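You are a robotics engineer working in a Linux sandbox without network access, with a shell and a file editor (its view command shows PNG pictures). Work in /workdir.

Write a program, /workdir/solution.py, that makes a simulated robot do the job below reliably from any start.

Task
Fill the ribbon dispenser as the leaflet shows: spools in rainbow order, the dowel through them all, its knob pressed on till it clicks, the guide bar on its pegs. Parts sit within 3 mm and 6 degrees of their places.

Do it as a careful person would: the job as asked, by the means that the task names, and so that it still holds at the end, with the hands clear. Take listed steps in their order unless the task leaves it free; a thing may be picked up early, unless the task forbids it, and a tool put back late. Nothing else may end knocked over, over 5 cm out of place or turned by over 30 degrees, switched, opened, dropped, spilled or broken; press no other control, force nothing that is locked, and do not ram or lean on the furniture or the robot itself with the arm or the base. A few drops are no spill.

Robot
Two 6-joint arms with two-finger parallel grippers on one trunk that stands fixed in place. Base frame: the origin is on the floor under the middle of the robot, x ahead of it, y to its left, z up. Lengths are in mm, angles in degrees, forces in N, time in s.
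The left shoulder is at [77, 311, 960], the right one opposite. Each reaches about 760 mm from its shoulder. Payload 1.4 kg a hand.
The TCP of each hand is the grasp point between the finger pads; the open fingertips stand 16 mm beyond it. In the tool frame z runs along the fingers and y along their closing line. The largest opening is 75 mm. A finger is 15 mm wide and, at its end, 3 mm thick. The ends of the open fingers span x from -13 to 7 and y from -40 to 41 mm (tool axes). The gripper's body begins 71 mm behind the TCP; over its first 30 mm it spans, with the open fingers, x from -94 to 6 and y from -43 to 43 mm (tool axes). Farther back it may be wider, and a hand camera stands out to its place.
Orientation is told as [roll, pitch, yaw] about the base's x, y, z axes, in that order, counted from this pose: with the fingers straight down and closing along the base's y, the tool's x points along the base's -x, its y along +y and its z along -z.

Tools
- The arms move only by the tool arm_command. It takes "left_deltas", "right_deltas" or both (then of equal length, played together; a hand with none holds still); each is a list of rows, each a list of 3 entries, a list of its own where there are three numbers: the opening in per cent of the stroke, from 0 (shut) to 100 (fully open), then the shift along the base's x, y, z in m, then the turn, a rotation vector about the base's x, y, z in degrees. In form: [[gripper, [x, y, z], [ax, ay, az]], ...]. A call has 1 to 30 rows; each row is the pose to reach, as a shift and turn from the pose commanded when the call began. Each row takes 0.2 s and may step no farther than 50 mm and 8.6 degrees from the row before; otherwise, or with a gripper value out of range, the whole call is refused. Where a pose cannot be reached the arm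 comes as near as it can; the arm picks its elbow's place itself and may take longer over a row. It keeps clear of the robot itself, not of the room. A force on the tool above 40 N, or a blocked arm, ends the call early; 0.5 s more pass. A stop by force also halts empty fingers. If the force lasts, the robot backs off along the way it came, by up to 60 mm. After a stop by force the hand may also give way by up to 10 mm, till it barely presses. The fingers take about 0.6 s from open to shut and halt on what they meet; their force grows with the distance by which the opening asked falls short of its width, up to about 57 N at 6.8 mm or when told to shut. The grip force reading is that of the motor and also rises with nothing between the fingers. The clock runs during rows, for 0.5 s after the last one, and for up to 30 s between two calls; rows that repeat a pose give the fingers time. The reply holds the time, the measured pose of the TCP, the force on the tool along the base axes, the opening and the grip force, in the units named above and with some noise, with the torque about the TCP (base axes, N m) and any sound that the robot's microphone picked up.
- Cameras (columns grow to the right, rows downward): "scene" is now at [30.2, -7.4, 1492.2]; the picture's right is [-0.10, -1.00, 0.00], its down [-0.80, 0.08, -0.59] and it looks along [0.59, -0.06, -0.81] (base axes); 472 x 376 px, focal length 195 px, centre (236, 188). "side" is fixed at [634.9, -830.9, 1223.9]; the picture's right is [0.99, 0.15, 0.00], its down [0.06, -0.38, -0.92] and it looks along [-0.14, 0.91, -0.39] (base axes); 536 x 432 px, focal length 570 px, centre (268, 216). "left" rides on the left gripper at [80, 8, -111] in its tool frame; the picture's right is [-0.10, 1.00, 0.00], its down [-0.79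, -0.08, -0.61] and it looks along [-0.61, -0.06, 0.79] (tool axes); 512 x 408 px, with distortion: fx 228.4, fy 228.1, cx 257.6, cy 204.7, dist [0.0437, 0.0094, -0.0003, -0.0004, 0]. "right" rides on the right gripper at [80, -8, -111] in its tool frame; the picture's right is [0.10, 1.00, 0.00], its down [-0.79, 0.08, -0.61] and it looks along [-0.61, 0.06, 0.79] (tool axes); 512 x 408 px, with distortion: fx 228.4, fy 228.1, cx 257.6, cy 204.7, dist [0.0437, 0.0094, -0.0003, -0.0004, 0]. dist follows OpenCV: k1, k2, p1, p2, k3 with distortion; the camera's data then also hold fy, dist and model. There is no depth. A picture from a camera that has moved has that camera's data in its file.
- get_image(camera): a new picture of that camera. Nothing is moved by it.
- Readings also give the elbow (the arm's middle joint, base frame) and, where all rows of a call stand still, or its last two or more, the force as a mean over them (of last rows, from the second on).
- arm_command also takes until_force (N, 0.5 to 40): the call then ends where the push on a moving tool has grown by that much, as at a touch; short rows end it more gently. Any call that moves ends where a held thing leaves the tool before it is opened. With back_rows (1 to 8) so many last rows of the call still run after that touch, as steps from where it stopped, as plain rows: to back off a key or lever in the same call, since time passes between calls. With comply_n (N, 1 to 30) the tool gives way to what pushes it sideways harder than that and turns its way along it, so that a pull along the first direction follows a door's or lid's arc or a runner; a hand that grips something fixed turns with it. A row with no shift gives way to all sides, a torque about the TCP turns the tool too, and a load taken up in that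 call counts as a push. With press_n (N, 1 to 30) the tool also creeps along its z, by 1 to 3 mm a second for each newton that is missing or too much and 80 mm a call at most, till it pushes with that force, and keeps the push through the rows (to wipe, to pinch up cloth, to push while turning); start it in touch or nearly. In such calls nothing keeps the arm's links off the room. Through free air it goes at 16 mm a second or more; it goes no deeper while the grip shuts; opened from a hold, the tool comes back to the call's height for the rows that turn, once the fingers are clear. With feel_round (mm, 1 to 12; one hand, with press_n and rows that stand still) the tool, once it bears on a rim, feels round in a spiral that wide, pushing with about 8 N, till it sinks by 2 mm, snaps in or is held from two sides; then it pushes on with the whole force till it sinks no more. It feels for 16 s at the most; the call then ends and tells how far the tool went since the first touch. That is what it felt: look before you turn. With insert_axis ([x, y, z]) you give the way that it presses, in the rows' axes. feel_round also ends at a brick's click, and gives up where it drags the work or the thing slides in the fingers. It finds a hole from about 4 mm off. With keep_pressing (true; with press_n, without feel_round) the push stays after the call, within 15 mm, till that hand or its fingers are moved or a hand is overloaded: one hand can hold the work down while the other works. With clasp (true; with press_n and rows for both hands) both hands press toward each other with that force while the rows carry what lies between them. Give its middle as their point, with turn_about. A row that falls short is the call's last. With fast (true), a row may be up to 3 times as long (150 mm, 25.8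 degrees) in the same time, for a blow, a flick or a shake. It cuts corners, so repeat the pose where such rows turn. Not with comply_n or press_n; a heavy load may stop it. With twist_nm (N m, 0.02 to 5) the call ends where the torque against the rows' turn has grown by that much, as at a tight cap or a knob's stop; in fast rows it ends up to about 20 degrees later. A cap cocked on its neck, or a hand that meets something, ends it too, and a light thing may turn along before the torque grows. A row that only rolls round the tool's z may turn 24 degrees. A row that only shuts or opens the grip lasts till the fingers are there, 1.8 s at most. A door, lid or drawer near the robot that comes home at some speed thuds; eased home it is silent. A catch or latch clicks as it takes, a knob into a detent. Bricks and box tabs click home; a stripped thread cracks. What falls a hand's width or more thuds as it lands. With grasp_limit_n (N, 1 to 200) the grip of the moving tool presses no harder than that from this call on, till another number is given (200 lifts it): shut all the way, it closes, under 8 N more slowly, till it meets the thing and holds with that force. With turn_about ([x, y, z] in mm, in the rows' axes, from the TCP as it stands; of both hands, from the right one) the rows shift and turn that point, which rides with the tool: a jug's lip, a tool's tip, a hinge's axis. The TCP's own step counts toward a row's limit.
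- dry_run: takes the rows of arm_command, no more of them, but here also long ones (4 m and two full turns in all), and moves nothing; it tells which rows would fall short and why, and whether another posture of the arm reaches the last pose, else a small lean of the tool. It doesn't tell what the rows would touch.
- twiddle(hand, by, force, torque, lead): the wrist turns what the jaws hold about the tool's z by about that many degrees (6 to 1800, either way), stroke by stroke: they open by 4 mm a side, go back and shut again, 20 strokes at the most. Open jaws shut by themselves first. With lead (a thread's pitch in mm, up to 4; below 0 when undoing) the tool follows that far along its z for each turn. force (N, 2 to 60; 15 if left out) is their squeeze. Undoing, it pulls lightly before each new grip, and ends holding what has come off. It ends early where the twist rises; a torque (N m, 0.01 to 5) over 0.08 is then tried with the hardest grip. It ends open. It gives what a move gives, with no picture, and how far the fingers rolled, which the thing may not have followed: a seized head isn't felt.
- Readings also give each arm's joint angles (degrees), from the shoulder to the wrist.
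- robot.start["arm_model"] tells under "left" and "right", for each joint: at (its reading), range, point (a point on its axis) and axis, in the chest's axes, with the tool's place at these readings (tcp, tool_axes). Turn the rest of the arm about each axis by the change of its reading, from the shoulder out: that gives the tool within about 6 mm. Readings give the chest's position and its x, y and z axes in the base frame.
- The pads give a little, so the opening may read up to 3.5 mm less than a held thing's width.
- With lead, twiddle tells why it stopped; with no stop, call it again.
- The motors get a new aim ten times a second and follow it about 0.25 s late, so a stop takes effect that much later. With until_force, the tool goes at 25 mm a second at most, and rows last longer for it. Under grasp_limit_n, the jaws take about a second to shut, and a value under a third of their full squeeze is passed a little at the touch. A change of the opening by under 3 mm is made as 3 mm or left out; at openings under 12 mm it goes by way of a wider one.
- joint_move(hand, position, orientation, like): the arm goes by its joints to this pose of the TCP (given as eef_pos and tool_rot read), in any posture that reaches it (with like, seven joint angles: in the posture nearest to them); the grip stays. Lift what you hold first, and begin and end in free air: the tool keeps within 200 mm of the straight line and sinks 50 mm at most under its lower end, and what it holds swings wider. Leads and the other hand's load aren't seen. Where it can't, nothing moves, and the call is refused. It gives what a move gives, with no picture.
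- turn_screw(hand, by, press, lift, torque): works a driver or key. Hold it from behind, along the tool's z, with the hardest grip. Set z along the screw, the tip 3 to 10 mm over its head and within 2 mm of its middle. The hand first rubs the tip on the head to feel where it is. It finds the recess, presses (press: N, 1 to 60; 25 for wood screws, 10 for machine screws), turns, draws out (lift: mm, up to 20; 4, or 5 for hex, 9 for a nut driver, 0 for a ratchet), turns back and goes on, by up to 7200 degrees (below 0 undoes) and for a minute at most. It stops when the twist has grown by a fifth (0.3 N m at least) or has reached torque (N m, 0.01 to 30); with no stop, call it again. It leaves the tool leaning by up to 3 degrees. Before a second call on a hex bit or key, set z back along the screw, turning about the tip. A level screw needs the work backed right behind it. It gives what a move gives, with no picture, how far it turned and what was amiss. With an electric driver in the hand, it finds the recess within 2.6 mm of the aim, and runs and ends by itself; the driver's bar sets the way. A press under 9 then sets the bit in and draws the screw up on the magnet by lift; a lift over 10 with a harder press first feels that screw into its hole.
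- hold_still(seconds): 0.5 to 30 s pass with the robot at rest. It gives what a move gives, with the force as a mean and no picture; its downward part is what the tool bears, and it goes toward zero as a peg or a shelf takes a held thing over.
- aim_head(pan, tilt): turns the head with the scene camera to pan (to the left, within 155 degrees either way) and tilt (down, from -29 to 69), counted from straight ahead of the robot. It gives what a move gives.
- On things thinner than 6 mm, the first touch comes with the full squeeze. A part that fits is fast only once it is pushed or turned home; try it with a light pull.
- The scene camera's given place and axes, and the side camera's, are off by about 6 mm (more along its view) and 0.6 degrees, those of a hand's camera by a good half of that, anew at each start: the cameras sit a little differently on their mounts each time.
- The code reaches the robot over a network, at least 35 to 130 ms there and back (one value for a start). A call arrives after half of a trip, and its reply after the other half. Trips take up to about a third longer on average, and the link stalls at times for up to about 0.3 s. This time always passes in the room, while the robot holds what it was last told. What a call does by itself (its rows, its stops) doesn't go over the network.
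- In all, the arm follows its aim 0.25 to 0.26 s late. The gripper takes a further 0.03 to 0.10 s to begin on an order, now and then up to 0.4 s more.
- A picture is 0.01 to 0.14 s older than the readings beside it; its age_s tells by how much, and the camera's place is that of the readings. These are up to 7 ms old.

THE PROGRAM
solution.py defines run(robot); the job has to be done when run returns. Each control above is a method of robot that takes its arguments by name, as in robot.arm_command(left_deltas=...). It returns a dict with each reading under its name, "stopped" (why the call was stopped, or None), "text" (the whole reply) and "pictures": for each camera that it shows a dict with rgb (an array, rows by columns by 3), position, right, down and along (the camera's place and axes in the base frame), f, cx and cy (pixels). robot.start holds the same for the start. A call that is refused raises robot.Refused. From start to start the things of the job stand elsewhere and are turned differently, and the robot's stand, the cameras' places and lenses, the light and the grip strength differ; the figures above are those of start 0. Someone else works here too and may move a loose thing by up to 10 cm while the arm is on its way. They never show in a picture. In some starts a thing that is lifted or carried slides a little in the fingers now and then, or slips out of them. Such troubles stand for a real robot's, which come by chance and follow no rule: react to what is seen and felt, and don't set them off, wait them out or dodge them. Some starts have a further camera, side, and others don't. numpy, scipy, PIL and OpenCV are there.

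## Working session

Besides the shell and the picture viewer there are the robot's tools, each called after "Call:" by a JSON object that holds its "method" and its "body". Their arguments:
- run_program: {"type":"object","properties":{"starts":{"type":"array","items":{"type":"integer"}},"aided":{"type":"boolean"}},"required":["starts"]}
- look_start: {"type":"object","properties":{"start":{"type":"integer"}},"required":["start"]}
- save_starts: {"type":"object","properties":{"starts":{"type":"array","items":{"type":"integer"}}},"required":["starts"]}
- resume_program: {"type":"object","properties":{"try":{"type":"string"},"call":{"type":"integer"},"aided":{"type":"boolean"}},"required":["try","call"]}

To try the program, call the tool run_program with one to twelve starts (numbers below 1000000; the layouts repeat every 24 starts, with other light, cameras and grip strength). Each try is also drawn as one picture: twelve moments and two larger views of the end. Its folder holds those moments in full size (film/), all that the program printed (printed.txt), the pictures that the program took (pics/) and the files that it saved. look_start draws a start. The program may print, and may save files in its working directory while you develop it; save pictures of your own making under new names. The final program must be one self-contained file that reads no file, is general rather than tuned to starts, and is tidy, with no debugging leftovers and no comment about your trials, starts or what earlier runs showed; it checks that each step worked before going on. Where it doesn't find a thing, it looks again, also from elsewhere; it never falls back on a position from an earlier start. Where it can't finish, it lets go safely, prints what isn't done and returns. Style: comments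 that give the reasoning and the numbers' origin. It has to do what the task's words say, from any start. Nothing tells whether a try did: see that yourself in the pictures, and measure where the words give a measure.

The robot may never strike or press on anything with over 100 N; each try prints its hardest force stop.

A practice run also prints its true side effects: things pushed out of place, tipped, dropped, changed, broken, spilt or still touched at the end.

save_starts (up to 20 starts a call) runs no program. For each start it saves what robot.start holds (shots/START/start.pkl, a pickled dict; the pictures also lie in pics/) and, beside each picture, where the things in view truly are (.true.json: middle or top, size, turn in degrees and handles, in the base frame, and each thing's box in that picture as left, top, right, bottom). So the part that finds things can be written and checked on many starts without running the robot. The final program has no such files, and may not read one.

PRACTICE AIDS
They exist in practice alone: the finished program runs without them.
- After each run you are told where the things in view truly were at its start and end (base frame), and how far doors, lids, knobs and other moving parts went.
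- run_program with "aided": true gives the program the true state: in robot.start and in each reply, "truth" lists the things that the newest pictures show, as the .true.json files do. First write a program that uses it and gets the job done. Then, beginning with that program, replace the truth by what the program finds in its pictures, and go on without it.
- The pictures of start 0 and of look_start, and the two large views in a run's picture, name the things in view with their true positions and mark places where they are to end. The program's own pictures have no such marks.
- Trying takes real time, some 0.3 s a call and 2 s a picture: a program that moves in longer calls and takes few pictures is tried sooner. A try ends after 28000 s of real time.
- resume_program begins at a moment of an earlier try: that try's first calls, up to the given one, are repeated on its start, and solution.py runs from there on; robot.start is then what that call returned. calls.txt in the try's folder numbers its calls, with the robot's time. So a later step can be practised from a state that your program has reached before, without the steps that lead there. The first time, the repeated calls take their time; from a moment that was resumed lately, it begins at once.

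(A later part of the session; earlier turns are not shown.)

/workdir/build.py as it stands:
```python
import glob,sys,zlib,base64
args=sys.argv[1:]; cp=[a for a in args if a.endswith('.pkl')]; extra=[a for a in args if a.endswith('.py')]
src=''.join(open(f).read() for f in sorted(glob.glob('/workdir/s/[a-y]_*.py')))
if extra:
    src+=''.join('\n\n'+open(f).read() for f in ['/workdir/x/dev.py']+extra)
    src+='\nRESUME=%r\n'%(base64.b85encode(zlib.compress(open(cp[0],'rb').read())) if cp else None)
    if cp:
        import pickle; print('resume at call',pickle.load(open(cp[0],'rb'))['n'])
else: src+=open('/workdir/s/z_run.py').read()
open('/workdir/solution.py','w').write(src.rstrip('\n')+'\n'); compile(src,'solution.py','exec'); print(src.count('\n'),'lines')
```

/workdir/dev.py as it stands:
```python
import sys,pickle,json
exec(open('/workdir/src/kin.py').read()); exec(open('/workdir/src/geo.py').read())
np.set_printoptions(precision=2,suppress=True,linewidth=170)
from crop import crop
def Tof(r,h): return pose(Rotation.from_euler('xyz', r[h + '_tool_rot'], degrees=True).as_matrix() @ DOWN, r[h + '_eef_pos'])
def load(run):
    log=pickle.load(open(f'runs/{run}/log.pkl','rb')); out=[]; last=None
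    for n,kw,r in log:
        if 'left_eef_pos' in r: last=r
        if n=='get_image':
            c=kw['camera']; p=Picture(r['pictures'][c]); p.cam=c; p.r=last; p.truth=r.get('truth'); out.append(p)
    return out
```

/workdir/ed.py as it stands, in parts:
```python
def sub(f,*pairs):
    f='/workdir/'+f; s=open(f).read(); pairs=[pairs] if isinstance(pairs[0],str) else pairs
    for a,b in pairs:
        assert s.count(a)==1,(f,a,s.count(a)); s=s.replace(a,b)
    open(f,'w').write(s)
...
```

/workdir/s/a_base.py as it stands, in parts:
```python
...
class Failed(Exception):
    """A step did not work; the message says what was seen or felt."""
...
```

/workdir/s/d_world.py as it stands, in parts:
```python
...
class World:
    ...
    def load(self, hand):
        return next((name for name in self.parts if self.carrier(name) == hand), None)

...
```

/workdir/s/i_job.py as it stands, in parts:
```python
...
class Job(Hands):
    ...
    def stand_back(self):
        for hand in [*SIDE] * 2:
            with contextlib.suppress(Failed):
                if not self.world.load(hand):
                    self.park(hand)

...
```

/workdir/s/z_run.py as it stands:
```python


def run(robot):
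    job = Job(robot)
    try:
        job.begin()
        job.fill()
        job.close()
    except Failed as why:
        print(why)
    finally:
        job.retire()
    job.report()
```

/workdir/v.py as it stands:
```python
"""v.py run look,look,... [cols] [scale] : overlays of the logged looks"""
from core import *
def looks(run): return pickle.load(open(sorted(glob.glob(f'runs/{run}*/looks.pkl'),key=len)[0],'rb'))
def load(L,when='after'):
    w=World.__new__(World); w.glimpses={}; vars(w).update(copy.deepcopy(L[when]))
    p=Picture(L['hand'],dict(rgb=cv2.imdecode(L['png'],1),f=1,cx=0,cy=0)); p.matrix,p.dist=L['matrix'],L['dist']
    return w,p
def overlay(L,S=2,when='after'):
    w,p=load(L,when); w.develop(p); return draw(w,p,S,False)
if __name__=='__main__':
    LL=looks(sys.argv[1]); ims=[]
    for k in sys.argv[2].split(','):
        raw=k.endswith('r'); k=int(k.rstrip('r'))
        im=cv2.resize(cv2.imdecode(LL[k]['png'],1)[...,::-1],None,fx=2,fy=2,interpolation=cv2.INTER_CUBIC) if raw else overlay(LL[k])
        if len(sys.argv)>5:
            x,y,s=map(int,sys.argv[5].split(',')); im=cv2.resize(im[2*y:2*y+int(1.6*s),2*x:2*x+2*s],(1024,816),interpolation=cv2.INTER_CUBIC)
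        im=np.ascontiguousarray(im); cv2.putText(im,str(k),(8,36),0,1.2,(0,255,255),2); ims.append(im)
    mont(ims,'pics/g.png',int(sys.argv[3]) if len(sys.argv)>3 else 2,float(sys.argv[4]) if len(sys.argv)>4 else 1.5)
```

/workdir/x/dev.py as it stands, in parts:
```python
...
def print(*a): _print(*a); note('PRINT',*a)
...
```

```bash
cd /workdir; cat ed.py; sed -n 330,537p s/d_world.py
```

```text
def sub(f,*pairs):
    f='/workdir/'+f; s=open(f).read(); pairs=[pairs] if isinstance(pairs[0],str) else pairs
    for a,b in pairs:
        assert s.count(a)==1,(f,a,s.count(a)); s=s.replace(a,b)
    open(f,'w').write(s)
def between(f,a,b,new):
    f='/workdir/'+f; s=open(f).read(); assert s.count(a)==1,(a,s.count(a)); i=s.index(a); j=s.index(b,i+1) if b else len(s)
    open(f,'w').write(s[:i]+new+s[j:])
            order = np.argsort(misfit + 0.002 * norm(draws) ** 2)
            best, width = draws[order[:6]], width / 2.7
        return place @ twist(root @ best[0]), misfit[order[0]]

    def expected(self, hand, name):
        """The part's place in the camera's frame and its covariance, with room for a nudge."""
        place, J = self.in_camera(hand, name)
        return place, J @ self.P @ J.T + spread(0.5, 60 / np.ptp(SHAPES[name].corners, axis=0).max())

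    def accept(self, hand, name, sighting):
        x, P, surprise = self.learn(hand, name, sighting)
        if surprise > 25:
            self.nudge(name, 3, 3)
            x, P, surprise = self.learn(hand, name, sighting)
        self.x, self.P = x, P

    def follow(self, picture, name):
        """Looks for a part about where it should be."""
        place, covariance = prior = self.expected(picture.hand, name)
        corners = SHAPES[name].corners
        if picture.sees(apply(place, corners)).sum() < 3 or norm(place[:3, 3]) > 750:
            return Sighting(place, None, None, 0, 0)
        draws = twist(self.random.multivariate_normal(np.zeros(6), covariance, 20))
        scatter = picture.project(apply(place @ draws, corners)) - picture.project(apply(place, corners))
        if np.median(norm(scatter)) > 2.5:
            place = self.match_colours(picture, name, place, covariance, self.scene())[0]
        return self.sight(picture, name, place, prior)

    def fork(self):
        world = copy.copy(self)
        for field in ('x', 'P', 'q', 'opening', 'parts', 'beds', 'bedded', 'misses'):
            setattr(world, field, getattr(self, field).copy())
        return world

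    def follow_further(self, picture, name, poor, by=0):
        """The part fits poorly where it should be. Has it been pushed, has it slid in the fingers, or is it
        so far further along its length?"""
        world, (carrier, place) = self.fork(), self.parts[name]
        world.parts[name] = carrier, place @ shift(by * X)
        world.nudge(name, *((3, 2) if by else (6, 8)))
        sighting = world.follow(picture, name)
        if sighting.count < fewest(name) or sighting.share <= max(poor.share + 0.12, 0.5):
            return poor
        self.P, self.parts = world.P, world.parts
        return sighting

    def suppose(self, name, lie, T):
        """A copy of the world in which the part lies in that way, near T or anywhere else on the table."""
        world = self.fork()
        mm, degrees = LIES[kind(name)][lie][2:4]
        world.put(name, 'table', T, along(T, spread([150, 150, mm], [degrees, degrees, 30])))
        if lie == 0 and name in BEDS and name not in self.beds:
            world.bedded.add(name)
        return world

    def clues(self, picture, name, others):
        """What the patches of a part's paint tell: a ray, the part's point that lies about on it, to how many mm,
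        and a heading to count from. A cradle is also known by its spools, and the bar by either end."""
        camera, spools = self.camera(picture.hand), [key for key in RAINBOW if self.carrier(key) == name]
        for mark in dict.fromkeys([name] * (len(spools) < 3) + spools[:1] + spools[-1:]):
            (paint, least, most), point = MARKS[mark], 0 * X if mark == name else HOMES[mark][:3, 3]
            for patch in picture.patches(paint):
                sights = picture.rays(patch)
                rays = sights @ camera[:3, :3].T
                far = (TABLE_Z + 15 - camera[2, 3]) / np.minimum(rays[:, 2], -1e-3)
                ray, area = unit(rays.mean(0)), (far ** 2 * sights[:, 2] ** 3).sum() / picture.matrix[0, 0] ** 2
                if not (0 < far.mean() < 650 and ray[2] < -0.35 and least < area < most):
                    continue
                _, seen, owner = cast(camera[:3, 3], rays[::len(rays) // 10], others)
                if ((seen == PAINT[paint]) & (owner != 'knob')).mean() > 0.4:  # it is some other part
                    continue
                if name != 'bar':
                    yield ray, point, {'cradle': 25, 'spool': 9}.get(kind(mark), 3), 0
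                    continue
                spots = rays * far[:, None]
                axis = np.linalg.eigh(np.cov(spots.T))[1][:, -1]
                lengthwise = (spots - spots.mean(0)) @ axis
                for middle in (lengthwise.min() + 95, lengthwise.max() - 95):
                    yield unit(spots.mean(0) + middle * axis), point, 6, np.degrees(np.arctan2(axis[1], axis[0]))

    def guesses(self, picture, name, lies):
        """The part laid on each clue, in each way: misfit, lie, pose, place in the camera's frame and its covariance."""
        camera, own = self.camera(picture.hand), [name, *([name + ' bed'] if name in self.bedded else [])]
        others = {key: entry for key, entry in self.scene().items() if key not in own and self.carrier(key) != name}
        for (ray, point, mm, ahead), lie in itertools.product(self.clues(picture, name, others), lies):
            rotation, height, _, _, headings, degrees = LIES[kind(name)][lie]
            where = camera[:3, 3] + ray * (TABLE_Z + max(height + point[2], 10) - camera[2, 3]) / ray[2]
            poses = turns(Z, ahead + np.array(headings)) @ turn(rotation, -point * [1, 1, 0])
            poses = moved(poses, [*where[:2], TABLE_Z + height])
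            world = self.suppose(name, lie, poses[0])
            near = {key: entry for key, entry in others.items() if norm(entry[1][:3, 3] - where) < 90 and key != 'knob'}
            group = {key: (shape, inv(poses[0]) @ T) for key, (shape, T) in world.scene().items() if key not in others}
            known = np.linalg.inv(along(inv(poses[0]), world.expected(picture.hand, name)[1]))
            for T in poses:
                # What the clue tells: the point is about on the ray, and the heading about the one tried.
                aside = (np.eye(3) - np.outer(ray, ray)) @ lever(T[:3, :3] @ point) / mm
                doubt = along(T, np.linalg.inv(known + aside.T @ aside + spread(0, Z / degrees)))
                scene = {**near, **{key: (shape, T @ place) for key, (shape, place) in group.items()}}
                place, misfit = self.match_colours(picture, name, inv(camera) @ T, doubt, scene, (80, 40))
                yield misfit + 0.03 * lie, lie, T, place, doubt

    def discover(self, picture, name, lies):
        """Looks for a part anywhere on the table. The more edges bear a guess out, the less its colours have to."""
        best, score = None, 0
        for misfit, lie, T, place, doubt in sorted(self.guesses(picture, name, lies), key=lambda guess: guess[0])[:4]:
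            if misfit > 0.6:
                break
            self.glimpses.setdefault(name, T[:3, 3])
            world = self.suppose(name, lie, T)
            for share in (0.5, 0.1):
                scene = world.scene_as_if(picture.hand, name, place)[1]
                place, misfit = self.match_colours(picture, name, place, share * doubt, scene, (150, 100, 80))
            sighting = world.sight(picture, name, place, world.expected(picture.hand, name))
            enough = sighting.count >= {'knob': 14, 'spool': 25}.get(kind(name), 50) and sighting.share > 0.6
            if enough and misfit < np.interp(sighting.count, (50, 200), (0.33, 0.47)) and sighting.share - misfit > score:
                best, score = (world, sighting), sighting.share - misfit
        if best:
            self.become(best[0])
            del self.glimpses[name]
            self.accept(picture.hand, name, best[1])
            # From afar the dowel's head passes for the knob.
            if name == 'dowel' and self.knows('knob') and norm(self.between('dowel', 'knob')[:3, 3]) < 20:
                self.lose('knob')
        return bool(best)

    def try_knob(self, picture, lie):
        """A copy of the world in which the knob lies so, and how well that fits. Its hole shows as a spot
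        that is half as bright as the face around it."""
        world, T = self.fork(), moved(lie, [*self.pose('knob')[:2, 3], TABLE_Z + 10.5])
        world.put('knob', 'table', T, along(T, spread([5, 5, 0.5], [0.2, 0.2, 7])))
        sighting = world.follow(picture, 'knob')
        if sighting.share > 0.3:
            world.accept(picture.hand, 'knob', sighting)
        facing = -unit(sighting.place[:3, 3]) @ sighting.place[:3, 0]
        rings = np.multiply.outer([2.5, 7], turns(X, range(0, 360, 30))[:, :3, 1]) + 10 * np.sign(facing) * X
        spot, face = sample(picture.light, picture.project(apply(sighting.place, rings)))
        dark = np.percentile(spot, 25) < 0.75 * np.median(face)
        return world, sighting.share + 0.4 * (facing if dark else min(-facing, 0))

    def become(self, world):
        vars(self).update(vars(world))

    def fit_fingers(self, picture):
        """The outline of the open fingers tells how the camera sits on the hand."""
        a, b = FINGER_OUTLINE[:-1], FINGER_OUTLINE[1:]
        points = np.vstack([a + (b - a) * t for t in (0.2, 0.5, 0.8)]) + self.opening[picture.hand] / 2 * Y
        points, directions = np.vstack([points, points * [1, -1, 1]]), np.tile(unit(b - a), (3, 1))
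        directions = np.vstack([directions, directions * [-1, 1, -1]])
        place, J = self.in_camera(picture.hand, picture.hand)
        prior = place, J @ self.P @ J.T + spread(0.3, 0.2)
        for reach in (10, 6, 3, 2):
            uv, normal = picture.across(apply(place, points), directions @ place[:3, :3].T)
            offset, found = picture.finger_edges(uv, normal, reach)
            targets, no_bias = uv + offset[:, None] * normal, np.zeros((found.sum(), 1))
            place, information, pull, offs = self.fit(
                picture, place, prior, points[found], targets[found], normal[found], reach / 3, no_bias)
        if (np.abs(offs) < 0.9).sum() > 0.75 * len(points):
            # The outline's own errors are the same in every picture, so each counts for little.
            sighting = Sighting(place, information / 4, pull / 4, 1, len(offs))
            self.x, self.P, _ = self.learn(picture.hand, picture.hand, sighting)
            return True
        return False

    def develop(self, picture):
        """Marks what the gripper hides, and takes the camera's colour cast from its black."""
        hand, uv = picture.hand, picture.grid(3)
        lens = self.lens(hand)
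        aloft, rays = shift(2000 * Z), picture.rays(uv) @ lens[:3, :3].T  # aloft, the table is out of the way
        seen = cast(apply(aloft, lens[:3, 3]), rays, {hand: (self.gripper(hand), aloft)})[2]
        gripper = (seen == hand).reshape(uv.shape[:2]).astype(np.uint8)
        inner, outer = (change(gripper, np.ones((size, size))) for change, size in ((cv2.erode, 3), (cv2.dilate, 9)))
        inner, outer = (mask.repeat(3, 0).repeat(3, 1)[:picture.size[1], :picture.size[0]] > 0
                        for mask in (inner, outer))
        black = np.median(picture.rgb[inner], 0) + 0.5
        self.casts[hand].append(black / black.mean())
        picture.balance(GRIPPER_TINT / np.mean(self.casts[hand], 0), black.mean(), inner, outer)

    def study(self, picture, wanted=()):
        """Learns all that a picture shows, and returns the names of the parts that it was sure of.
        Those that are wanted are also looked for in the ways in which a fallen part may lie."""
        hand, seen = picture.hand, set()
        if not self.load(hand) and self.opening[hand] > 30:
            self.fit_fingers(picture)
        self.develop(picture)
        for name in filter(self.knows, SHAPES):
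            self.nudge(name, 0.05, 0.03)
            sighting = self.follow(picture, name)
            matters = name in wanted or self.carrier(name) in SIDE
            if matters and sighting.count >= fewest(name) and sighting.share < 0.7:
                sighting = self.follow_further(picture, name, sighting)
            for by in (-28, 28):  # the bar's labels repeat, so its fit may be off by one of them
                if name == 'bar' and self.carrier(name) == 'table' and sighting.count >= 50 and sighting.share < 0.85:
                    sighting = self.follow_further(picture, name, sighting, by)
            if sighting.count >= fewest(name) and sighting.share > 0.5:
                self.accept(hand, name, sighting)
                self.misses[name] = 0
                seen.add(name)
            elif sighting.count >= 25 and sighting.share < 0.35 and self.carrier(name) == 'table':
                # Under 25 degrees it may stand against the floor, where its edges can't be told.
                self.misses[name] += int(unit((self.camera(hand) - self.pose(name))[:3, 3])[2] > 0.42)
        for name in SHAPES:
            sought = name in wanted or self.misses[name] or name not in self.parts
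            if sought and name not in seen and self.carrier(name) not in SIDE:
                if self.discover(picture, name, range(len(LIES[kind(name)]) if name in wanted else 1)):
                    seen.add(name)
        return seen
```

```bash
cd /workdir; cat s/e_rig.py; cat x/drop.py; cat lg.sh
```

```text
# ------------------------------------------------------------------------------------------ rig

# Each kind of part's weight (N), from how far it pulls the arm down, and its centre of mass.
WEIGHTS = {'spool': (0.25, (0, 0, 0)), 'dowel': (0.15, (-60, 0, 0)), 'knob': (0.07, (0, 0, 0)), 'bar': (0.3, (0, 0, 0))}


class Rig:
    """The robot's calls. Paths are given as joint readings; every reply goes into the world."""

    def __init__(self, robot):
        self.robot, self.reply = robot, robot.start
        self.aim = {hand: self.reading(hand) for hand in SIDE}  # the commanded pose, which no reply tells
        self.adrift = dict.fromkeys(SIDE, 0)  # after a stop the aim is a guess, till so many free moves have told it
        self.grip = {hand: STROKE for hand in SIDE}
        self.heard = ''
        self.world = World(self.aim)
        self.pictures = {hand: Picture(hand, robot.start['pictures'][hand]) for hand in SIDE}

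    def reading(self, hand):
        rotation = Rotation.from_euler('xyz', self.reply[hand + '_tool_rot'], degrees=True).as_matrix()
        return pose(rotation, self.reply[hand + '_eef_pos']) @ FINGERS_DOWN

    def effort(self, hand, q, point, force):
        """How far the joints' commands have to lie beyond q for a force at a point of the tool's frame."""
        true = q + self.world.joint_errors(hand, q, 0, self.world.x)
        return torques(hand, links(hand, true), apply(tool_at(hand, true), point), force[..., None, :]) / STIFFNESS

    def bearing(self, hand, q):
        """The commands that hold the joints at q against the weight of the load."""
        name = self.world.load(hand)
        if not name:
            return q
        weight, centre = WEIGHTS[kind(name)]
        return q + self.effort(hand, q, apply(self.world.between(hand, name), centre), weight * Z)

    def ways(self, hand, path):
        """Which way each joint goes at each row; a turn back by less than a quarter degree counts in part."""
        steps = np.diff(path, axis=0, prepend=[self.world.q[hand]]) / 0.12
        ways = itertools.accumulate(steps, lambda way, step: np.clip(way + step, -1, 1), initial=self.world.way[hand])
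        return np.array(list(ways)[1:])

    def send(self, aims, ways):
        """One call. For each hand that takes part: a stack of poses, and the way its joints go last."""
        count, rows = max(map(len, aims.values())), {}
        for hand, poses in aims.items():
            poses = poses[np.minimum(np.arange(count), len(poses) - 1)]
            shifts, spins = (poses - self.aim[hand])[:, :3, 3] / 1000, turn_of(poses @ inv(self.aim[hand]))
            opening = 100 * self.grip[hand] / STROKE
            rows[hand + '_deltas'] = [[opening, a.tolist(), b.tolist()] for a, b in zip(shifts, spins)]
        try:
            self.reply = self.robot.arm_command(**rows)
        except self.robot.Refused as refusal:
            raise Failed(f'a move was refused: {refusal}') from None
        for hand in SIDE:
            self.world.arm_moved(hand, joints_at(hand, self.reading(hand)), ways.get(hand, self.world.way[hand]))
            self.world.opening[hand] = self.reply[hand + '_opening']
        self.heard += self.reply.get('heard', '')
        self.aim.update({hand: poses[-1] for hand, poses in aims.items()})
        # A row that falls short ends the call like a stop, but is told under a key of its own.
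        return self.reply['stopped'] or next((why for key, why in self.reply.items() if 'out of reach' in key), None)

    def command(self, aims, ways):
        """Returns why the call was stopped, if it was. The arms then get a second to come to rest."""
        stopped = self.send(aims, ways)
        if stopped:
            self.send({hand: self.aim[hand][None].repeat(5, 0) for hand in aims}, {})
            for hand in aims:
                self.guess_aim(hand)
                self.adrift[hand] = 3
        return stopped

    def guess_aim(self, hand):
        """Right to a millimetre after a move through free air, and to some ten after a stop."""
        self.aim[hand] = tool_at(hand, self.bearing(hand, self.world.q[hand]) + LAG * self.world.way[hand])

    def follow(self, hand, path):
        """Leads a hand along a path. Returns why it was stopped, if it was."""
        while len(path):
            # A call has 30 rows at most, and beyond a quarter turn their rotation vectors spread apart.
            within = np.cumprod(norm(turn_of(inv(self.aim[hand]) @ tool_at(hand, path[:29]))) < 90).sum()
            part, path = np.split(path, [max(within, 1)])
            ways = self.ways(hand, part)
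            commands = tool_at(hand, np.clip(self.bearing(hand, part) + LAG * ways, LOW + 0.3, HIGH - 0.3))
            before = self.world.q[hand]
            stopped = self.command({hand: commands[[*range(len(part)), -1]]}, {hand: ways[-1]})
            if stopped:
                return stopped
            if self.adrift[hand] and norm(self.world.q[hand] - before) > 5:
                self.guess_aim(hand)
                self.adrift[hand] -= 1
        return None

    def shake(self, hand, q):
        """A shiver that dies away leaves each joint in the middle of its friction's dead band."""
        fading = [0.8, -0.7, 0.6, -0.5, 0.45, -0.4, 0.35, -0.3, 0.2, -0.1, 0, 0]
        swings = np.outer(fading, [0.6, 0.8, -1.2, 1, 0.8, 0.8])
        return self.command({hand: tool_at(hand, self.bearing(hand, q) + swings)}, {hand: np.zeros(6)})

    def press(self, pushes):
        """For each hand: a short path, a point of the tool's frame, and the force that it is to push with at each
        row. The soft joints need the command some 5 mm further on for each newton, and turned by a degree."""
        aims, ways = {}, {}
        for hand, (path, point, forces) in pushes.items():
            way = self.ways(hand, path)
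            commands = self.bearing(hand, path) + LAG * way + self.effort(hand, path, point, forces)
            aims[hand], ways[hand] = tool_at(hand, commands), way[-1]
        self.command(aims, ways)

    def relax(self, hand):
        """Takes the command back to where the arm is, so that it presses no more."""
        start = joints_at(hand, self.aim[hand])
        path = paced(hand, np.linspace(start, self.bearing(hand, self.world.q[hand]), 20), 25, 4)
        self.command({hand: tool_at(hand, path)}, {hand: np.zeros(6)})
        self.adrift[hand] = 3

    def set_grip(self, hand, opening):
        self.grip[hand] = min(opening, STROKE)
        self.command({hand: self.aim[hand][None]}, {})
        return self.world.opening[hand]

    def picture(self, hand):
        self.pictures[hand] = Picture(hand, self.robot.get_image(camera=hand)['pictures'][hand])
        return self.pictures[hand]


def experiment(job,robot):
    w=job.world
    try:
        if not RESUME: job.begin()
        if w.carrier('dowel')=='table' and not os.environ.get('DONE'): job.fill(); checkpoint(job,'spools')
        job.close()
    except Failed as why: print(why)
    finally: job.retire()
    job.report()
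_fit=Job.fit
def fit(s,n):
    was=s.in_place(n); _fit(s,n)
    if not was and n not in RAINBOW: checkpoint(s,n); print(n,np.round(s.off_home(n),1),'at %.0fs'%STATE['robot'].clock)
Job.fit=fit

KEYS=[(308.4, 245.0, 1020.5), (266.7, 289.3, 962.9), (299.2, 150.0, 963.5)]
_full=experiment
def state(job,n):
    w=job.world; t=STATE['robot'].truth.get(n,{})
    return n,w.carrier(n),'at',apply(w.pose(n),-98*X*(n=='dowel')).round(0),'x',w.pose(n)[:3,0].round(2),'z',w.pose(n)[:3,2].round(2),'TRUE',t.get('centre'),t.get('yaw'),t.get('size')
def drops(job,robot):
    w=job.world; job.begin(); rng=np.random.default_rng(int(robot.start['left_eef_pos'][0]*10))
    for n,count in (('dowel',1),('knob',4),('yellow',2),('bar',2)):
        try:
            for i in range(count+1):
                job.persist(n,lambda: job.pick(n),lambda: w.carrier(n) in SIDE and job.seating(w.carrier(n))[0]>-np.inf,5)
                hand=w.carrier(n); job.look(hand,n); print('HELD',*state(job,n),'%.0fs'%robot.clock)
                if n=='knob':
                    job.inspect(n,OTHER[hand]); note('SEEN',*state(job,n))
                if i==count: job.set_down(hand); break
                place=job.planner.resting_place(hand,tuple(SIDE),()); job.park(OTHER[hand])
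                T=moved(place,rng.uniform(40,80)*Z)@turn(rng.normal(0,20,3)*(n=='knob'))@w.between(n,hand)
                if leeway(w.readings_for(hand,T))<2: T=moved(place,50*Z)@w.between(n,hand)
                job.come(hand,T); job.rig.set_grip(hand,w.opening[hand]+12); job.rig.set_grip(hand,0)
                try: job.check_grips()
                except Failed as why: note('DROPPED',why)
        except Failed as why: print('TEST',n,why); job.retire()
    job.retire()
def experiment(job,robot):
    (drops if any(norm(np.array(robot.start['left_eef_pos'])-k)<0.25 for k in KEYS) else _full)(job,robot)
_try=World.try_knob; TRIES=[]
def try_knob(w,p,lie):
    r=_try(w,p,lie); TRIES.append(r[1])
    if len(TRIES)==len(KNOB_LIES): note('knob fits',np.round(TRIES,2).tolist()); TRIES.clear()
    return r
World.try_knob=try_knob
traced(Job,'examine_knob',lambda s,r: state(s,'knob'))
#!/bin/bash
# lg.sh RUN from to [width] : the log's lines of those calls
awk -v a=$2 -v b=$3 '$1+0>=a && $1+0<=b && $2 ~ /s$/' runs/$1/log.txt | grep -av "hardest press of base, trunk or arm so far: [0-9]* N'\]$" | grep -av "search \|viewpoint" | sed -E 's/ +/ /g; s/ \([0-9.]+s\)//; s/\[ /[/g; s/(red|ora|yel|gre|blu|pur) [0-9.]+\/[0-9]+( ![0-9]+)?,? ?//g' | cut -c1-${4:-170}
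```

```bash
cd /workdir; export OMP_NUM_THREADS=1; grep -n "class Failed" -A3 s/a_base.py; grep -n "ConvexHull\|Qhull\|cv2\.\|import" s/*.py | cut -c1-150; cat fake.py | head -120
```

```text
25:class Failed(Exception):
26-    """A step did not work; the message says what was seen or felt."""
27-
28-
s/a_base.py:10:import contextlib
s/a_base.py:11:import copy
s/a_base.py:12:import functools
s/a_base.py:13:import itertools
s/a_base.py:15:import cv2
s/a_base.py:16:import numpy as np
s/a_base.py:17:from scipy.linalg import expm, logm
s/a_base.py:18:from scipy.spatial import ConvexHull
s/a_base.py:19:from scipy.spatial.transform import Rotation
s/b_shapes.py:63:        hull = ConvexHull(corners)
s/c_picture.py:24:    values = cv2.remap(image, rows, None, cv2.INTER_LINEAR, borderMode=cv2.BORDER_REPLICATE)
s/c_picture.py:57:        xy = cv2.undistortPoints(np.array(uv, float).reshape(-1, 1, 2), self.matrix, self.dist).reshape(-1, 2)
s/c_picture.py:68:        soft = cv2.GaussianBlur(self.rgb, (0, 0), 0.7)
s/c_picture.py:71:        blind = inner | cv2.morphologyEx(black.astype(np.uint8), cv2.MORPH_OPEN, np.ones((5, 5)))
s/c_picture.py:73:        self.blind = cv2.dilate(blind, np.ones((5, 5))).astype(np.float32)
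s/c_picture.py:126:        mask = cv2.morphologyEx(mask.astype(np.uint8), cv2.MORPH_OPEN, np.ones((2, 2)))
s/c_picture.py:127:        mask = cv2.morphologyEx(mask, cv2.MORPH_CLOSE, np.ones((7, 7)))
s/c_picture.py:128:        count, labels, stats, _ = cv2.connectedComponentsWithStats(mask)
s/c_picture.py:129:        return [np.argwhere(labels == i)[:, ::-1] for i in range(1, count) if stats[i, cv2.CC_STAT_AREA] >= 20]
s/d_world.py:310:        near = cv2.dilate(own.reshape(uv.shape[:2]).astype(np.uint8), brush).ravel() > 0
s/d_world.py:316:        mixed, squares = (cv2.GaussianBlur(values, (0, 0), max(1.1 / pitch, 0.5)).reshape(-1, 2)
s/d_world.py:500:        inner, outer = (change(gripper, np.ones((size, size))) for change, size in ((cv2.erode, 3), (cv2.dilate, 9)))
s/f_room.py:50:        hull = ConvexHull(np.vstack([corners, corners * [1, 1, 0] + 2000 * Z]))
s/f_room.py:75:        borders = ConvexHull(self.ground).equations
"""fake.py layouts [exp.py] : the program's logic on a robot without errors, contacts or pictures"""
from core import *
exec(open('x/dev.py').read().split('_study=World.study')[0])
class Refused(Exception): pass
class Fake:
    Refused=Refused
    def __init__(s,n):
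        s.start=pickle.load(open(f'shots/{n%100}/start.pkl','rb')); s.T={h:Tof(s.start,h) for h in SIDE}; s.op={h:75. for h in SIDE}; s.clock=0; s.n=0; s.truth={}; s.log=[]; s.rows=0
    def reply(s):
        r={'clock':s.clock,'stopped':None,'text':''}; r.update({'heard':'snap'} if getattr(s,'click',0) else {}); s.click=0
        for h in SIDE:
            T=s.T[h]@inv(FINGERS_DOWN); r.update({h+'_eef_pos':T[:3,3],h+'_tool_rot':Rotation.from_matrix(T[:3,:3]).as_euler('xyz',degrees=True),h+'_opening':s.op[h],h+'_wrist_force':np.zeros(3)})
        return r
    def arm_command(s,**k):
        s.n+=1; w=s.job.world
        for h in SIDE:
            rows=k.get(h+'_deltas')
            if rows:
                assert 1<=len(rows)<=30,len(rows)
                a=np.array([[0,0,0]]+[r[1] for r in rows])*1000; b=np.array([[0,0,0]]+[r[2] for r in rows])
                assert norm(np.diff(a,axis=0)).max()<50 and norm(np.diff(b,axis=0)).max()<8.6,('step',norm(np.diff(a,axis=0)).max(),norm(np.diff(b,axis=0)).max())
                if not getattr(s,'pressing',0): s.T[h]=pose(turn(b[-1])[:3,:3]@s.job.rig.aim[h][:3,:3],s.job.rig.aim[h][:3,3]+a[-1])
                o=rows[-1][0]*.75
                if o<1 and s.op[h]>1 and not w.load(h) and s.job.rig.grip[h]==0:
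                    p=s.T[h][:3,3]+8*s.T[h][:3,2]; n=min(w.parts,key=lambda n:SHAPES[n].distance(apply(inv(w.pose(n)),p[None]),500)[0])
                    s.op[h]={'spool':54,'knob':22,'bar':16,'cradle':60,'dowel':22 if norm(w.pose('dowel')[:3,3]-p)<25 else 9}[kind(n)]-1.2
                elif o>=1: s.op[h]=o
                n=len(rows)
        s.clock+=0.2*n+0.8; return s.reply()
    def get_image(s,camera): s.n+=1; s.clock+=1.5; return {'pictures':s.start['pictures']}
LAG[:]=0
for k in WEIGHTS: WEIGHTS[k]=(0,WEIGHTS[k][1])
def fstudy(w,p,wanted=()):
    cam=w.camera(p.hand); seen=set(); sc=w.scene()
    for n in w.parts:
        pts=apply(w.pose(n),SHAPES[n].skin[::3]); c=apply(inv(cam),pts); uv=p.project(c); ok=(c[:,2]>40)&(uv>5).all(1)&(uv<p.size-5).all(1)&(norm(c)<700)
        if ok.any():
            own=cast(cam[:3,3],unit(pts[ok]-cam[:3,3]),sc)[2]
            if (own==n).sum()>0.08*min(len(pts),100): seen.add(n); w.misses[n]=0
    w.P*=0.05; p.blind=np.zeros(p.size[::-1],np.float32); note('look',p.hand[0],wanted or '',*['MISS '+n for n in wanted if n not in seen]); return seen
World.study=fstudy
World.try_knob=lambda w,p,lie:(w.fork(),float(abs(w.pose('knob')[:3,0]@lie[:3,0]-1)<0.02))
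_press=Rig.press
def fpress(s,pushes):
    s.robot.click=max(norm(f[2]).max() for f in pushes.values())>10; _press(s,{h:(p[0],p[1],0*p[2]) for h,p in pushes.items()})
    _e=[leeway(p[0]+s.effort(h,*p)).min() for h,p in pushes.items()]
    if min(_e)<0: print('press leeway',np.round(_e,1),[s.world.load(h) for h in pushes])
Rig.press=fpress
src=open('x/dev.py').read(); exec(src[src.index('def traced'):src.index('def run(robot)')]); exec(src[src.index('def fitstate'):])
WALLS=pickle.load(open('walls.pkl','rb')); _cmd=Rig.command
def fcmd(s,aims,ways):
    u,o=WALLS[STATE['n']%100]
    for h,T in aims.items():
        g=gripper_balls(s.world.opening[h]); d=min((apply(T,g[:,:3])@u-o-g[:,3]).min(),(arm_balls(h,joints_at(h,T))[:,2:]@u-o-45).min())
        if s.robot.n>3: STATE['wall']=min(STATE['wall'],d)
    return _cmd(s,aims,ways)
Rig.command=fcmd
def checkpoint(job,tag): note('CHECKPOINT',tag)
RESUME=None
import signal
def alarm(*a): raise TimeoutError()
signal.signal(signal.SIGALRM,alarm)
if len(sys.argv)>2: exec(open(sys.argv[2]).read())
for n in eval(sys.argv[1]+',') if ',' in sys.argv[1] or sys.argv[1].isdigit() else eval(sys.argv[1]):
    robot=Fake(n); STATE.update(n=n,wall=999); STATE['robot']=robot; LOG.clear(); job=Job(robot); robot.job=job; w0,_=layout_world(n); w=job.world; t0=time.time()
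    for k in w0.parts: w.put(k,'table',w0.pose(k),spread(0.5,0.5)); job.room.admit(k)
    w.bedded=set(w0.bedded)
    for k in STEPS[:int(os.environ.get('DONE',0))]: w.put(k,'cradle',w.pose('cradle')@HOMES[k],spread(.5,.5))
    _print('--- layout',n)
    signal.alarm(int(os.environ.get('T',200)))
    try: experiment(job,robot)
    except Exception: print(traceback.format_exc()[-500:])
    signal.alarm(0)
    _print('sim %.0fs real %.0fs calls %d wall %.0f'%(robot.clock,time.time()-t0,robot.n,STATE['wall']),flush=True); open(f'/tmp/fake{n}.txt','w').write('\n'.join(LOG)+'\n')
```

```bash
cd /workdir; export OMP_NUM_THREADS=1; cat > /tmp/q.py <<'E'
from ed import *
sub('s/d_world.py',
 ('''"""The part laid on each clue, in each way: misfit, lie, pose, place in the camera's frame and its covariance."""''',
  '''"""The part laid on each clue in each way: misfit, lie, pose, place in the camera's frame, covariance."""'''),
 ('''            if enough and misfit < np.interp(sighting.count, (50, 200), (0.33, 0.47)) and sighting.share - misfit > score:
''','''            alike_enough = misfit < np.interp(sighting.count, (50, 200), (0.33, 0.47))
            if enough and alike_enough and sighting.share - misfit > score:
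'''))
sub('s/a_base.py',('''class Failed(Exception):
    """A step did not work; the message says what was seen or felt."""
''','''class Failed(Exception):
    """A step did not work; the message says what was seen or felt."""


# What a step may end in. A picture that shows too little of a part can leave its fit without a solution.
SETBACKS = (Failed, ValueError, ArithmeticError, LookupError, cv2.error)
'''))
s=open('s/i_job.py').read()
s=s.replace('contextlib.suppress(Failed)','contextlib.suppress(*SETBACKS)')
s=s.replace('''            except Failed as why:
                print(f'{what}: {why}')''','''            except SETBACKS as why:
                print(f'{what}: {why}')''')
open('s/i_job.py','w').write(s)
sub('s/z_run.py',('except Failed as why','except SETBACKS as why'))
E
python3 - < /tmp/q.py; awk 'length>120' s/*.py; grep -n "SETBACKS" s/*.py; sed -n 1,24p s/a_base.py
(DONE=6 timeout 500 python3 fake.py 14,7 x/all3.py > /tmp/f1.txt 2>&1 &) ; timeout 500 python3 fake.py 3, x/all3.py 2>&1 | tail -12; sleep 5; cat /tmp/f1.txt
```

```text
s/a_base.py:30:SETBACKS = (Failed, ValueError, ArithmeticError, LookupError, cv2.error)
s/i_job.py:440:            with contextlib.suppress(*SETBACKS):
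s/i_job.py:457:            except SETBACKS as why:
s/i_job.py:490:        with contextlib.suppress(*SETBACKS):
s/i_job.py:509:            with contextlib.suppress(*SETBACKS):
s/i_job.py:512:            with contextlib.suppress(*SETBACKS):
s/z_run.py:9:    except SETBACKS as why:
"""Fill the ribbon dispenser: six spools, the dowel, its knob and the guide bar.

The arms' readings are off by millimetres and degrees, while the fits are about a millimetre wide.
So the program matches solid models of the parts to the hand cameras' pictures, and one Kalman
filter holds the places of the parts together with the errors of both arms. Every move is planned
in that filter's frame, and every step is looked at before the next begins.

Lengths are in mm and angles in degrees; a pose is a 4 x 4 matrix, and most functions take stacks.
"""
import contextlib
import copy
import functools
import itertools

import cv2
import numpy as np
from scipy.linalg import expm, logm
from scipy.spatial import ConvexHull
from scipy.spatial.transform import Rotation

X, Y, Z = np.eye(3)
TABLE_Z = 740.0


Traceback (most recent call last):
  File "/workdir/fake.py", line 64, in <module>
    for n in eval(sys.argv[1]+',') if ',' in sys.argv[1] or sys.argv[1].isdigit() else eval(sys.argv[1]):
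             ~~~~^^^^^^^^^^^^^^^^^
  File "<string>", line 1
    3,,
      ^
SyntaxError: invalid syntax
```

```bash
cd /workdir; ls runs/022_start103 | head -20; ./lg.sh 022_start103 240 275 150; tail -5 runs/022_start103/calls.txt
```

```text
calls.txt
cp_dowel.pkl
cp_end.pkl
cp_knob.pkl
cp_spools.pkl
film
film.png
log.pkl
log.txt
looks.pkl
moves.pkl
pics
printed.txt
solution.py
240 652s set_grip r 30.8 -> 30.7
242 655s look#85 r ('dowel',) cra 0.83/114, bar 0.93/90, dow 0.82/22
242 655s CHECKPOINT knob
242 655s PRINT knob [0. 0.] at 655s
242 655s fetch bar
242 655s park right
243 662s close_on left bar 16 0
243 662s approach left bar
246 670s look#86 l ('bar',) cra 0.85/154, bar 0.76/228
247 674s slide l err [-0.8 0.8 -0.7] 0.2° F [-0.1 -0.3 0.1]
248 674s look#87 l ('bar',) cra 0.76/131, bar 0.94/194
249 676s slide l err [-1.9 -0.1 -1.5] 0.3° F [0.5 -0.1 0. ]
250 678s set_grip l 0 -> 15.2
251 680s REPLY ['stopped in row 7 (left hand): the held thing left the tool; the commanded pose is now the measured one']
252 681s PRINT bar: the bar slipped out of the left hand
254 686s look#88 l ('bar',) cra 0.83/126, kno 0.91/22 MISS bar m:bar2
256 690s look#89 l ('bar',) cra 0.80/137, kno 0.88/25 MISS bar m:bar2
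258 696s look#90 l ('bar',) cra 0.75/99, kno 0.92/12 MISS bar m:bar2
260 702s look#91 l ('bar',) cra 0.64/94 !17, MISS bar m:bar2
262 711s look#92 l ('bar',) MISS bar m:bar2
264 716s look#93 l ('bar',) cra 0.89/190, kno 1.00/44 MISS bar m:bar2
266 723s look#94 l ('bar',) MISS bar m:bar2
268 729s look#95 l ('bar',) cra 0.95/94, kno 0.85/34 MISS bar m:bar2
270 735s look#96 l ('bar',) MISS bar m:bar2
272 739s look#97 l ('bar',) MISS bar m:bar2
274 745s look#98 r ('bar',) MISS bar m:bar2
400 1099.5 s arm_command
401 1103.5 s arm_command
402 1106.6 s arm_command
403 1106.7 s get_image
404 1111.4 s arm_command
```

```bash
cd /workdir; export OMP_NUM_THREADS=1; cat mkcp.py; (DONE=6 timeout 400 python3 fake.py 14,7 x/all3.py > /tmp/f1.txt 2>&1 &) ; timeout 400 python3 fake.py 3 x/all3.py 2>&1 | tail -12; sleep 5; cat /tmp/f1.txt
```

```text
"""mkcp.py RUN LOOK : a checkpoint at a logged look -> /tmp/cp.pkl"""
from v import *
d=glob.glob(f'runs/{sys.argv[1]}*/')[0]; L=looks(sys.argv[1])[int(sys.argv[2])]; n=L['n']; st=pickle.load(open(d+'cp_end.pkl','rb'))
st['world']=L['after']; st['n']=n
if 'rig' in L: st['rig'].update(L['rig']); st['job'].update(L['job'])
else:
    for m in pickle.load(open(d+'moves.pkl','rb')):
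        if m['n']<=n: st['rig']['aim'][m['hand']]=tool_at(m['hand'],m['cmd'])
    for k,f,kw,r in pickle.load(open(d+'log.pkl','rb')):
        for h in SIDE:
            if k<=n and h+'_deltas' in kw: st['rig']['grip'][h]=kw[h+'_deltas'][-1][0]*0.75
    st['rig']['adrift']=dict.fromkeys(SIDE,0)
pickle.dump(st,open('/tmp/cp.pkl','wb')); print(n,st['rig']['grip'])
--- layout 3
dowel [1.1 0. ] at 351s
knob [0. 0.] at 537s
bar [2. 0.] at 599s
The dispenser is filled.
sim 606s real 103s calls 270 wall 104
--- layout 14
dowel [1.1 0. ] at 98s
knob [0. 0.] at 224s
bar [2. 0.] at 285s
The dispenser is filled.
sim 295s real 64s calls 126 wall 95
--- layout 7
dowel [1.1 0. ] at 135s
knob [0. 0.] at 231s
bar [2. 0.] at 291s
The dispenser is filled.
sim 299s real 57s calls 122 wall 179
```

```bash
cd /workdir; export OMP_NUM_THREADS=1; python3 mkcp.py 022_start103 87; python3 - <<'E'
import pickle
st=pickle.load(open('/tmp/cp.pkl','rb')); st['job']['pressed_at']=[]; pickle.dump(st,open('/tmp/cp.pkl','wb')); print(st['job'].keys(), st['rig'].keys())
E
python3 build.py x/all3.py /tmp/cp.pkl
```

```text
248 {'left': 28, 'right': 30.8}
dict_keys(['unseen', 'seen', 'pressed_at']) dict_keys(['aim', 'adrift', 'grip', 'heard'])
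resume at call 248
2702 lines
```

```bash
cd /workdir; export OMP_NUM_THREADS=1; python3 mkcp.py 022_start103 88; python3 - <<'E'
import pickle
st=pickle.load(open('/tmp/cp.pkl','rb')); st['job']['pressed_at']=[]; pickle.dump(st,open('/tmp/cp.pkl','wb')); print(st['job'].keys(), st['rig'].keys())
E
python3 build.py x/all3.py /tmp/cp.pkl; sed -n 250,256p runs/022_start103/calls.txt
```

```text
254 {'left': 0, 'right': 30.8}
dict_keys(['unseen', 'seen', 'pressed_at']) dict_keys(['aim', 'adrift', 'grip', 'heard'])
resume at call 254
2702 lines
250 677.5 s arm_command
251 679.7 s arm_command
252 681.3 s arm_command
253 685.6 s arm_command
254 685.6 s get_image
255 690.4 s arm_command
256 690.5 s get_image
```

Call:
{"method": "resume_program", "body": {"try": "022_start103", "call": 254, "aided": true}}

```text
start 103: the program ran to its end; ended at 881 s after 70 calls; force stops 0; side effects: none; picture: runs/023_start103/film.png
truly, at the start (base frame, mm): dispenser cradle middle [438.0, 340.0, 773.0], turned -58.0 degrees; red satin spool middle [616.0, 135.0, 774.0], turned -129.0 degrees; orange satin spool middle [199.0, 496.0, 774.0], turned -137.0 degrees; yellow satin spool middle [272.0, 416.0, 774.0], turned 43.0 degrees; green satin spool middle [575.0, 169.0, 774.0], turned 51.0 degrees; blue satin spool middle [236.0, 456.0, 774.0], turned -137.0 degrees; purple satin spool middle [658.0, 101.0, 774.0], turned 51.0 degrees; spool dowel middle [697.0, 327.0, 759.0], turned 2.0 degrees; guide bar middle [351.0, 249.0, 750.0], turned -36.0 degrees; end knob middle [282.0, 570.0, 750.0], turned 147.0 degrees; spool holder middle [236.0, 456.0, 749.0], turned -47.0 degrees; ribbon dispenser leaflet middle [609.0, 607.0, 873.0], turned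 -34.0 degrees; dowel rest middle [700.0, 326.0, 751.0], turned -25.0 degrees; spool holder middle [616.0, 135.0, 749.0], turned -39.0 degrees
truly, at the end (base frame, mm): dispenser cradle middle [433.0, 350.0, 773.0], turned -59.0 degrees; red satin spool middle [405.0, 416.0, 777.0], turned -149.0 degrees; orange satin spool middle [420.0, 393.0, 777.0], turned -149.0 degrees; yellow satin spool middle [434.0, 369.0, 777.0], turned 31.0 degrees; green satin spool middle [449.0, 344.0, 777.0], turned -149.0 degrees; blue satin spool middle [463.0, 321.0, 777.0], turned -149.0 degrees; purple satin spool middle [478.0, 297.0, 777.0], turned -149.0 degrees; spool dowel middle [444.0, 352.0, 776.0], turned 31.0 degrees; guide bar middle [402.0, 332.0, 758.0], turned -59.0 degrees; end knob middle [389.0, 444.0, 776.0], turned -149.0 degrees; spool holder middle [234.0, 454.0, 749.0], turned -47.0 degrees
bar [0.6 1.7] at 872s
The dispenser is filled.
real 1068s, 28 looks, 324 calls
```

```bash
cd /workdir; ./lg.sh 023_start103 250 330 150
```

```text
256 690s look#0 l ('bar',) cra 0.83/131, kno 0.95/20 MISS bar m:bar2
258 697s look#1 l ('bar',) cra 0.81/139, kno 0.81/32 MISS bar m:bar2
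260 704s look#2 l ('bar',) cra 0.77/95, kno 0.94/16 MISS bar m:bar2
262 711s look#3 l ('bar',) cra 0.84/145, kno 0.81/31 MISS bar m:bar2
264 719s look#4 l ('bar',) MISS bar m:bar2
266 724s look#5 l ('bar',) cra 0.92/138, kno 0.87/23 MISS bar m:bar2
268 732s look#6 l ('bar',) cra 0.84/125, kno 1.00/26 MISS bar m:bar2
270 738s look#7 l ('bar',) cra 0.95/116, dow 1.00/20 MISS bar m:bar2
273 748s look#8 r ('bar',) cra 0.83/98, dow 1.00/24 MISS bar m:bar2
275 754s look#9 l ('bar',) cra 0.99/74, MISS bar m:bar2
277 761s look#10 l ('bar',) cra 0.93/40, kno 0.94/18 MISS bar m:bar2
279 767s look#11 l ('bar',) cra 0.99/79, bar 0.99/81
279 767s fetch bar
279 767s inspect bar
281 773s look#12 l ('bar',) cra 0.81/119, bar 0.98/81
281 773s park right
283 781s close_on left bar 20 0
283 781s approach left bar
285 784s look#13 l ('bar',) cra 0.81/134, bar 0.53/167
286 788s slide l err [-2.4 0.8 -1.5] 0.5° F [-1.1 0. 0.5]
287 788s look#14 l ('bar',) cra 0.86/101, bar 0.60/166
288 792s slide l err [-2. 0.4 1.3] 0.3° F [-0.6 0.1 0.2]
289 793s set_grip l 0 -> 18.8
290 795s set_down left
291 795s look#15 l ('bar',) cra 0.83/160, bar 0.95/106
291 795s park right
293 806s look#16 l ('bar',) cra 0.81/48, bar 0.83/103 !17
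294 809s slide l err [-1. 1.2 0.8] 0.3° F [-0.2 0.9 1.1]
295 811s slide l err [-0.8 0.7 0.4] 0.3° F [-0.7 -0.4 0.5]
295 811s let_go left 26.8
296 812s set_grip l 26.8 -> 27.1
298 814s look#17 l ('bar',) cra 0.76/131, bar 0.83/157, dow 0.77/22
298 814s fetch bar
298 814s park right
298 814s close_on left bar 16 0
298 814s approach left bar
300 823s look#18 l ('bar',) cra 0.83/133, bar 0.86/205
301 826s slide l err [-1.6 1.7 0.6] 0.4° F [-0.2 0.6 -0.1]
302 826s look#19 l ('bar',) cra 0.76/108, bar 0.83/191
303 830s slide l err [-1.3 1. -0. ] 0.6° F [-0.2 0.5 1. ]
304 831s set_grip l 0 -> 15.2
305 833s seat_for bar held [-44.5 0. 11.4] axis [1. -0. 0.01] seat [0. -35. 18.]
305 833s approach left cradle
307 835s look#20 l ('cradle',) cra 0.74/39, bar 0.81/109, kno 0.94/36
308 839s slide l err [-0.5 1.6 0.3] 0.2° F [0.2 -0.3 1.1]
309 839s look#21 l ('bar',) cra 0.86/43, bar 0.76/109, kno 0.92/39
311 846s look#22 r ('cradle', 'bar') cra 0.94/18, bar 0.94/110, dow 1.00/18
312 846s look#23 l ('cradle', 'bar') cra 0.93/41, bar 0.88/109, kno 0.92/38
312 846s watch bar out -2.0 org [0.2 16. ] tip [0. 15.7] sd [0.19 0.22 0.25] cradle [428.3 359.6] TRUE [-2.3 0.2 16. ]
313 850s slide l err [-1.7 -0.2 -1. ] 0.4° F [0.1 -0.9 -0.3]
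314 850s look#24 l ('bar',) cra 0.90/41, bar 0.84/108, kno 0.95/37
315 858s hook l bar at [-0.6 0.9 6.4] TRUE [-0. 0. 7.]
316 862s hang_bar l bar at [-0.5 0.2 4.5] TRUE [-0. 0. 5.]
317 862s look#25 l ('bar',) cra 0.95/43, bar 0.82/105, kno 0.92/37
318 862s look#26 r ('cradle', 'bar') cra 0.94/17, bar 0.98/122, dow 0.94/18
318 862s watch bar out -0.4 org [-0.2 4.6] tip [-0.2 4.7] sd [0.19 0.24 0.25] cradle [428.4 359.8] TRUE [-0. 0. 5.]
319 868s slide l err [-0.3 0.3 1.9] 0.2° F [-0.1 0.5 0.9]
319 868s let_go left 24.2
320 869s set_grip l 24.2 -> 24.1
322 872s look#27 l ('bar',) cra 0.89/27, bar 0.90/193, kno 0.92/38
322 872s CHECKPOINT bar
322 872s PRINT bar [0.6 1.7] at 872s
322 872s park left
323 876s park right
324 881s park left
324 881s park right
324 881s PRINT The dispenser is filled.
324 881s CHECKPOINT end
```

View /workdir/runs/023_start103/film.png

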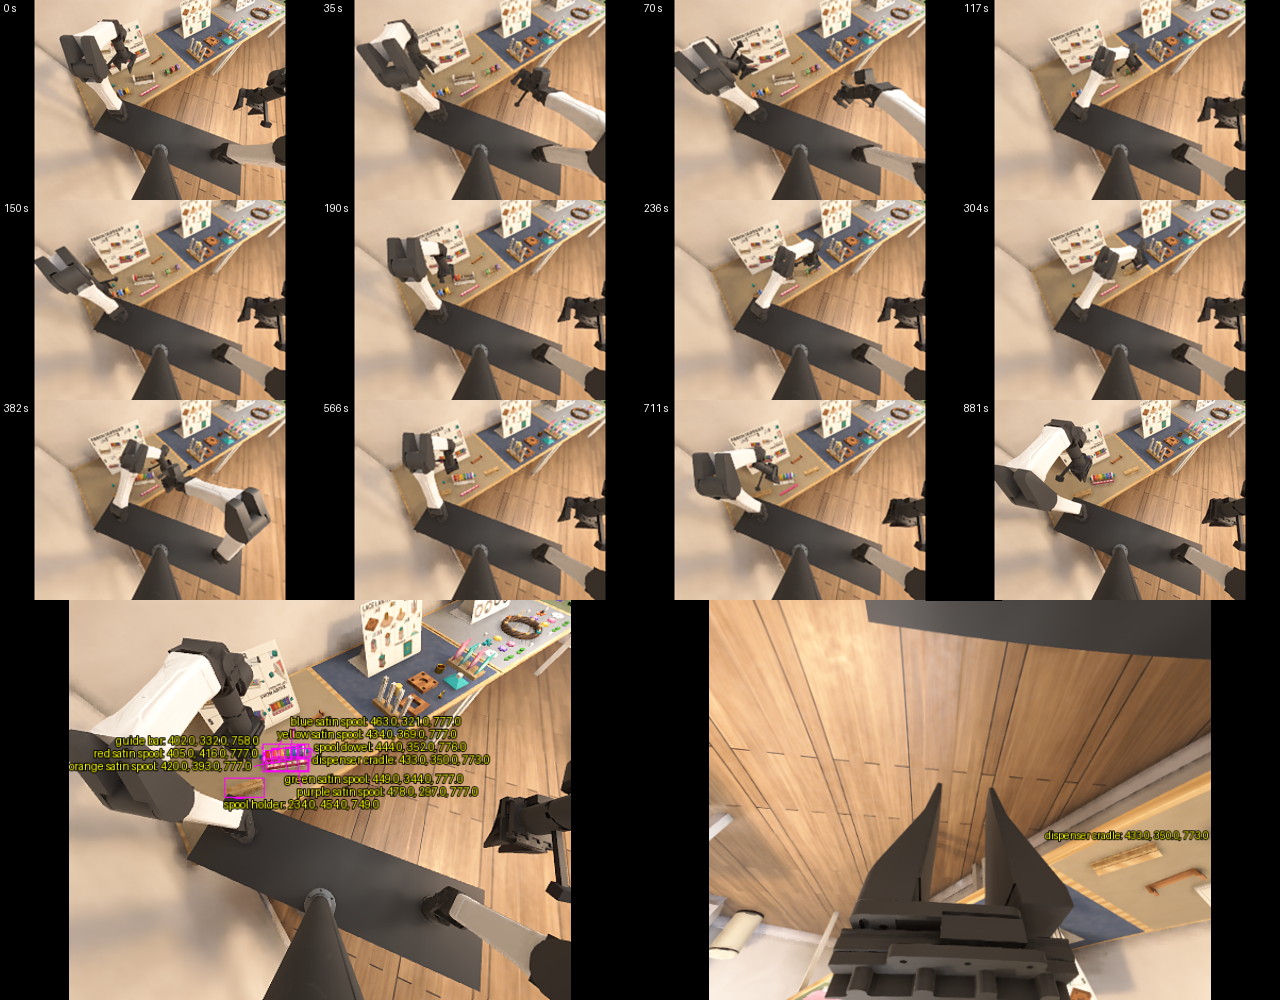

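```bash
cd /workdir; export OMP_NUM_THREADS=1; cat v.py | head -40; python3 v.py 023_start103 0r,1r,2r,5r,6r,11r 3 1 && echo ok
```

```text
"""v.py run look,look,... [cols] [scale] : overlays of the logged looks"""
from core import *
def looks(run): return pickle.load(open(sorted(glob.glob(f'runs/{run}*/looks.pkl'),key=len)[0],'rb'))
def load(L,when='after'):
    w=World.__new__(World); w.glimpses={}; vars(w).update(copy.deepcopy(L[when]))
    p=Picture(L['hand'],dict(rgb=cv2.imdecode(L['png'],1),f=1,cx=0,cy=0)); p.matrix,p.dist=L['matrix'],L['dist']
    return w,p
def overlay(L,S=2,when='after'):
    w,p=load(L,when); w.develop(p); return draw(w,p,S,False)
if __name__=='__main__':
    LL=looks(sys.argv[1]); ims=[]
    for k in sys.argv[2].split(','):
        raw=k.endswith('r'); k=int(k.rstrip('r'))
        im=cv2.resize(cv2.imdecode(LL[k]['png'],1)[...,::-1],None,fx=2,fy=2,interpolation=cv2.INTER_CUBIC) if raw else overlay(LL[k])
        if len(sys.argv)>5:
            x,y,s=map(int,sys.argv[5].split(',')); im=cv2.resize(im[2*y:2*y+int(1.6*s),2*x:2*x+2*s],(1024,816),interpolation=cv2.INTER_CUBIC)
        im=np.ascontiguousarray(im); cv2.putText(im,str(k),(8,36),0,1.2,(0,255,255),2); ims.append(im)
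    mont(ims,'pics/g.png',int(sys.argv[3]) if len(sys.argv)>3 else 2,float(sys.argv[4]) if len(sys.argv)>4 else 1.5)
ok
```

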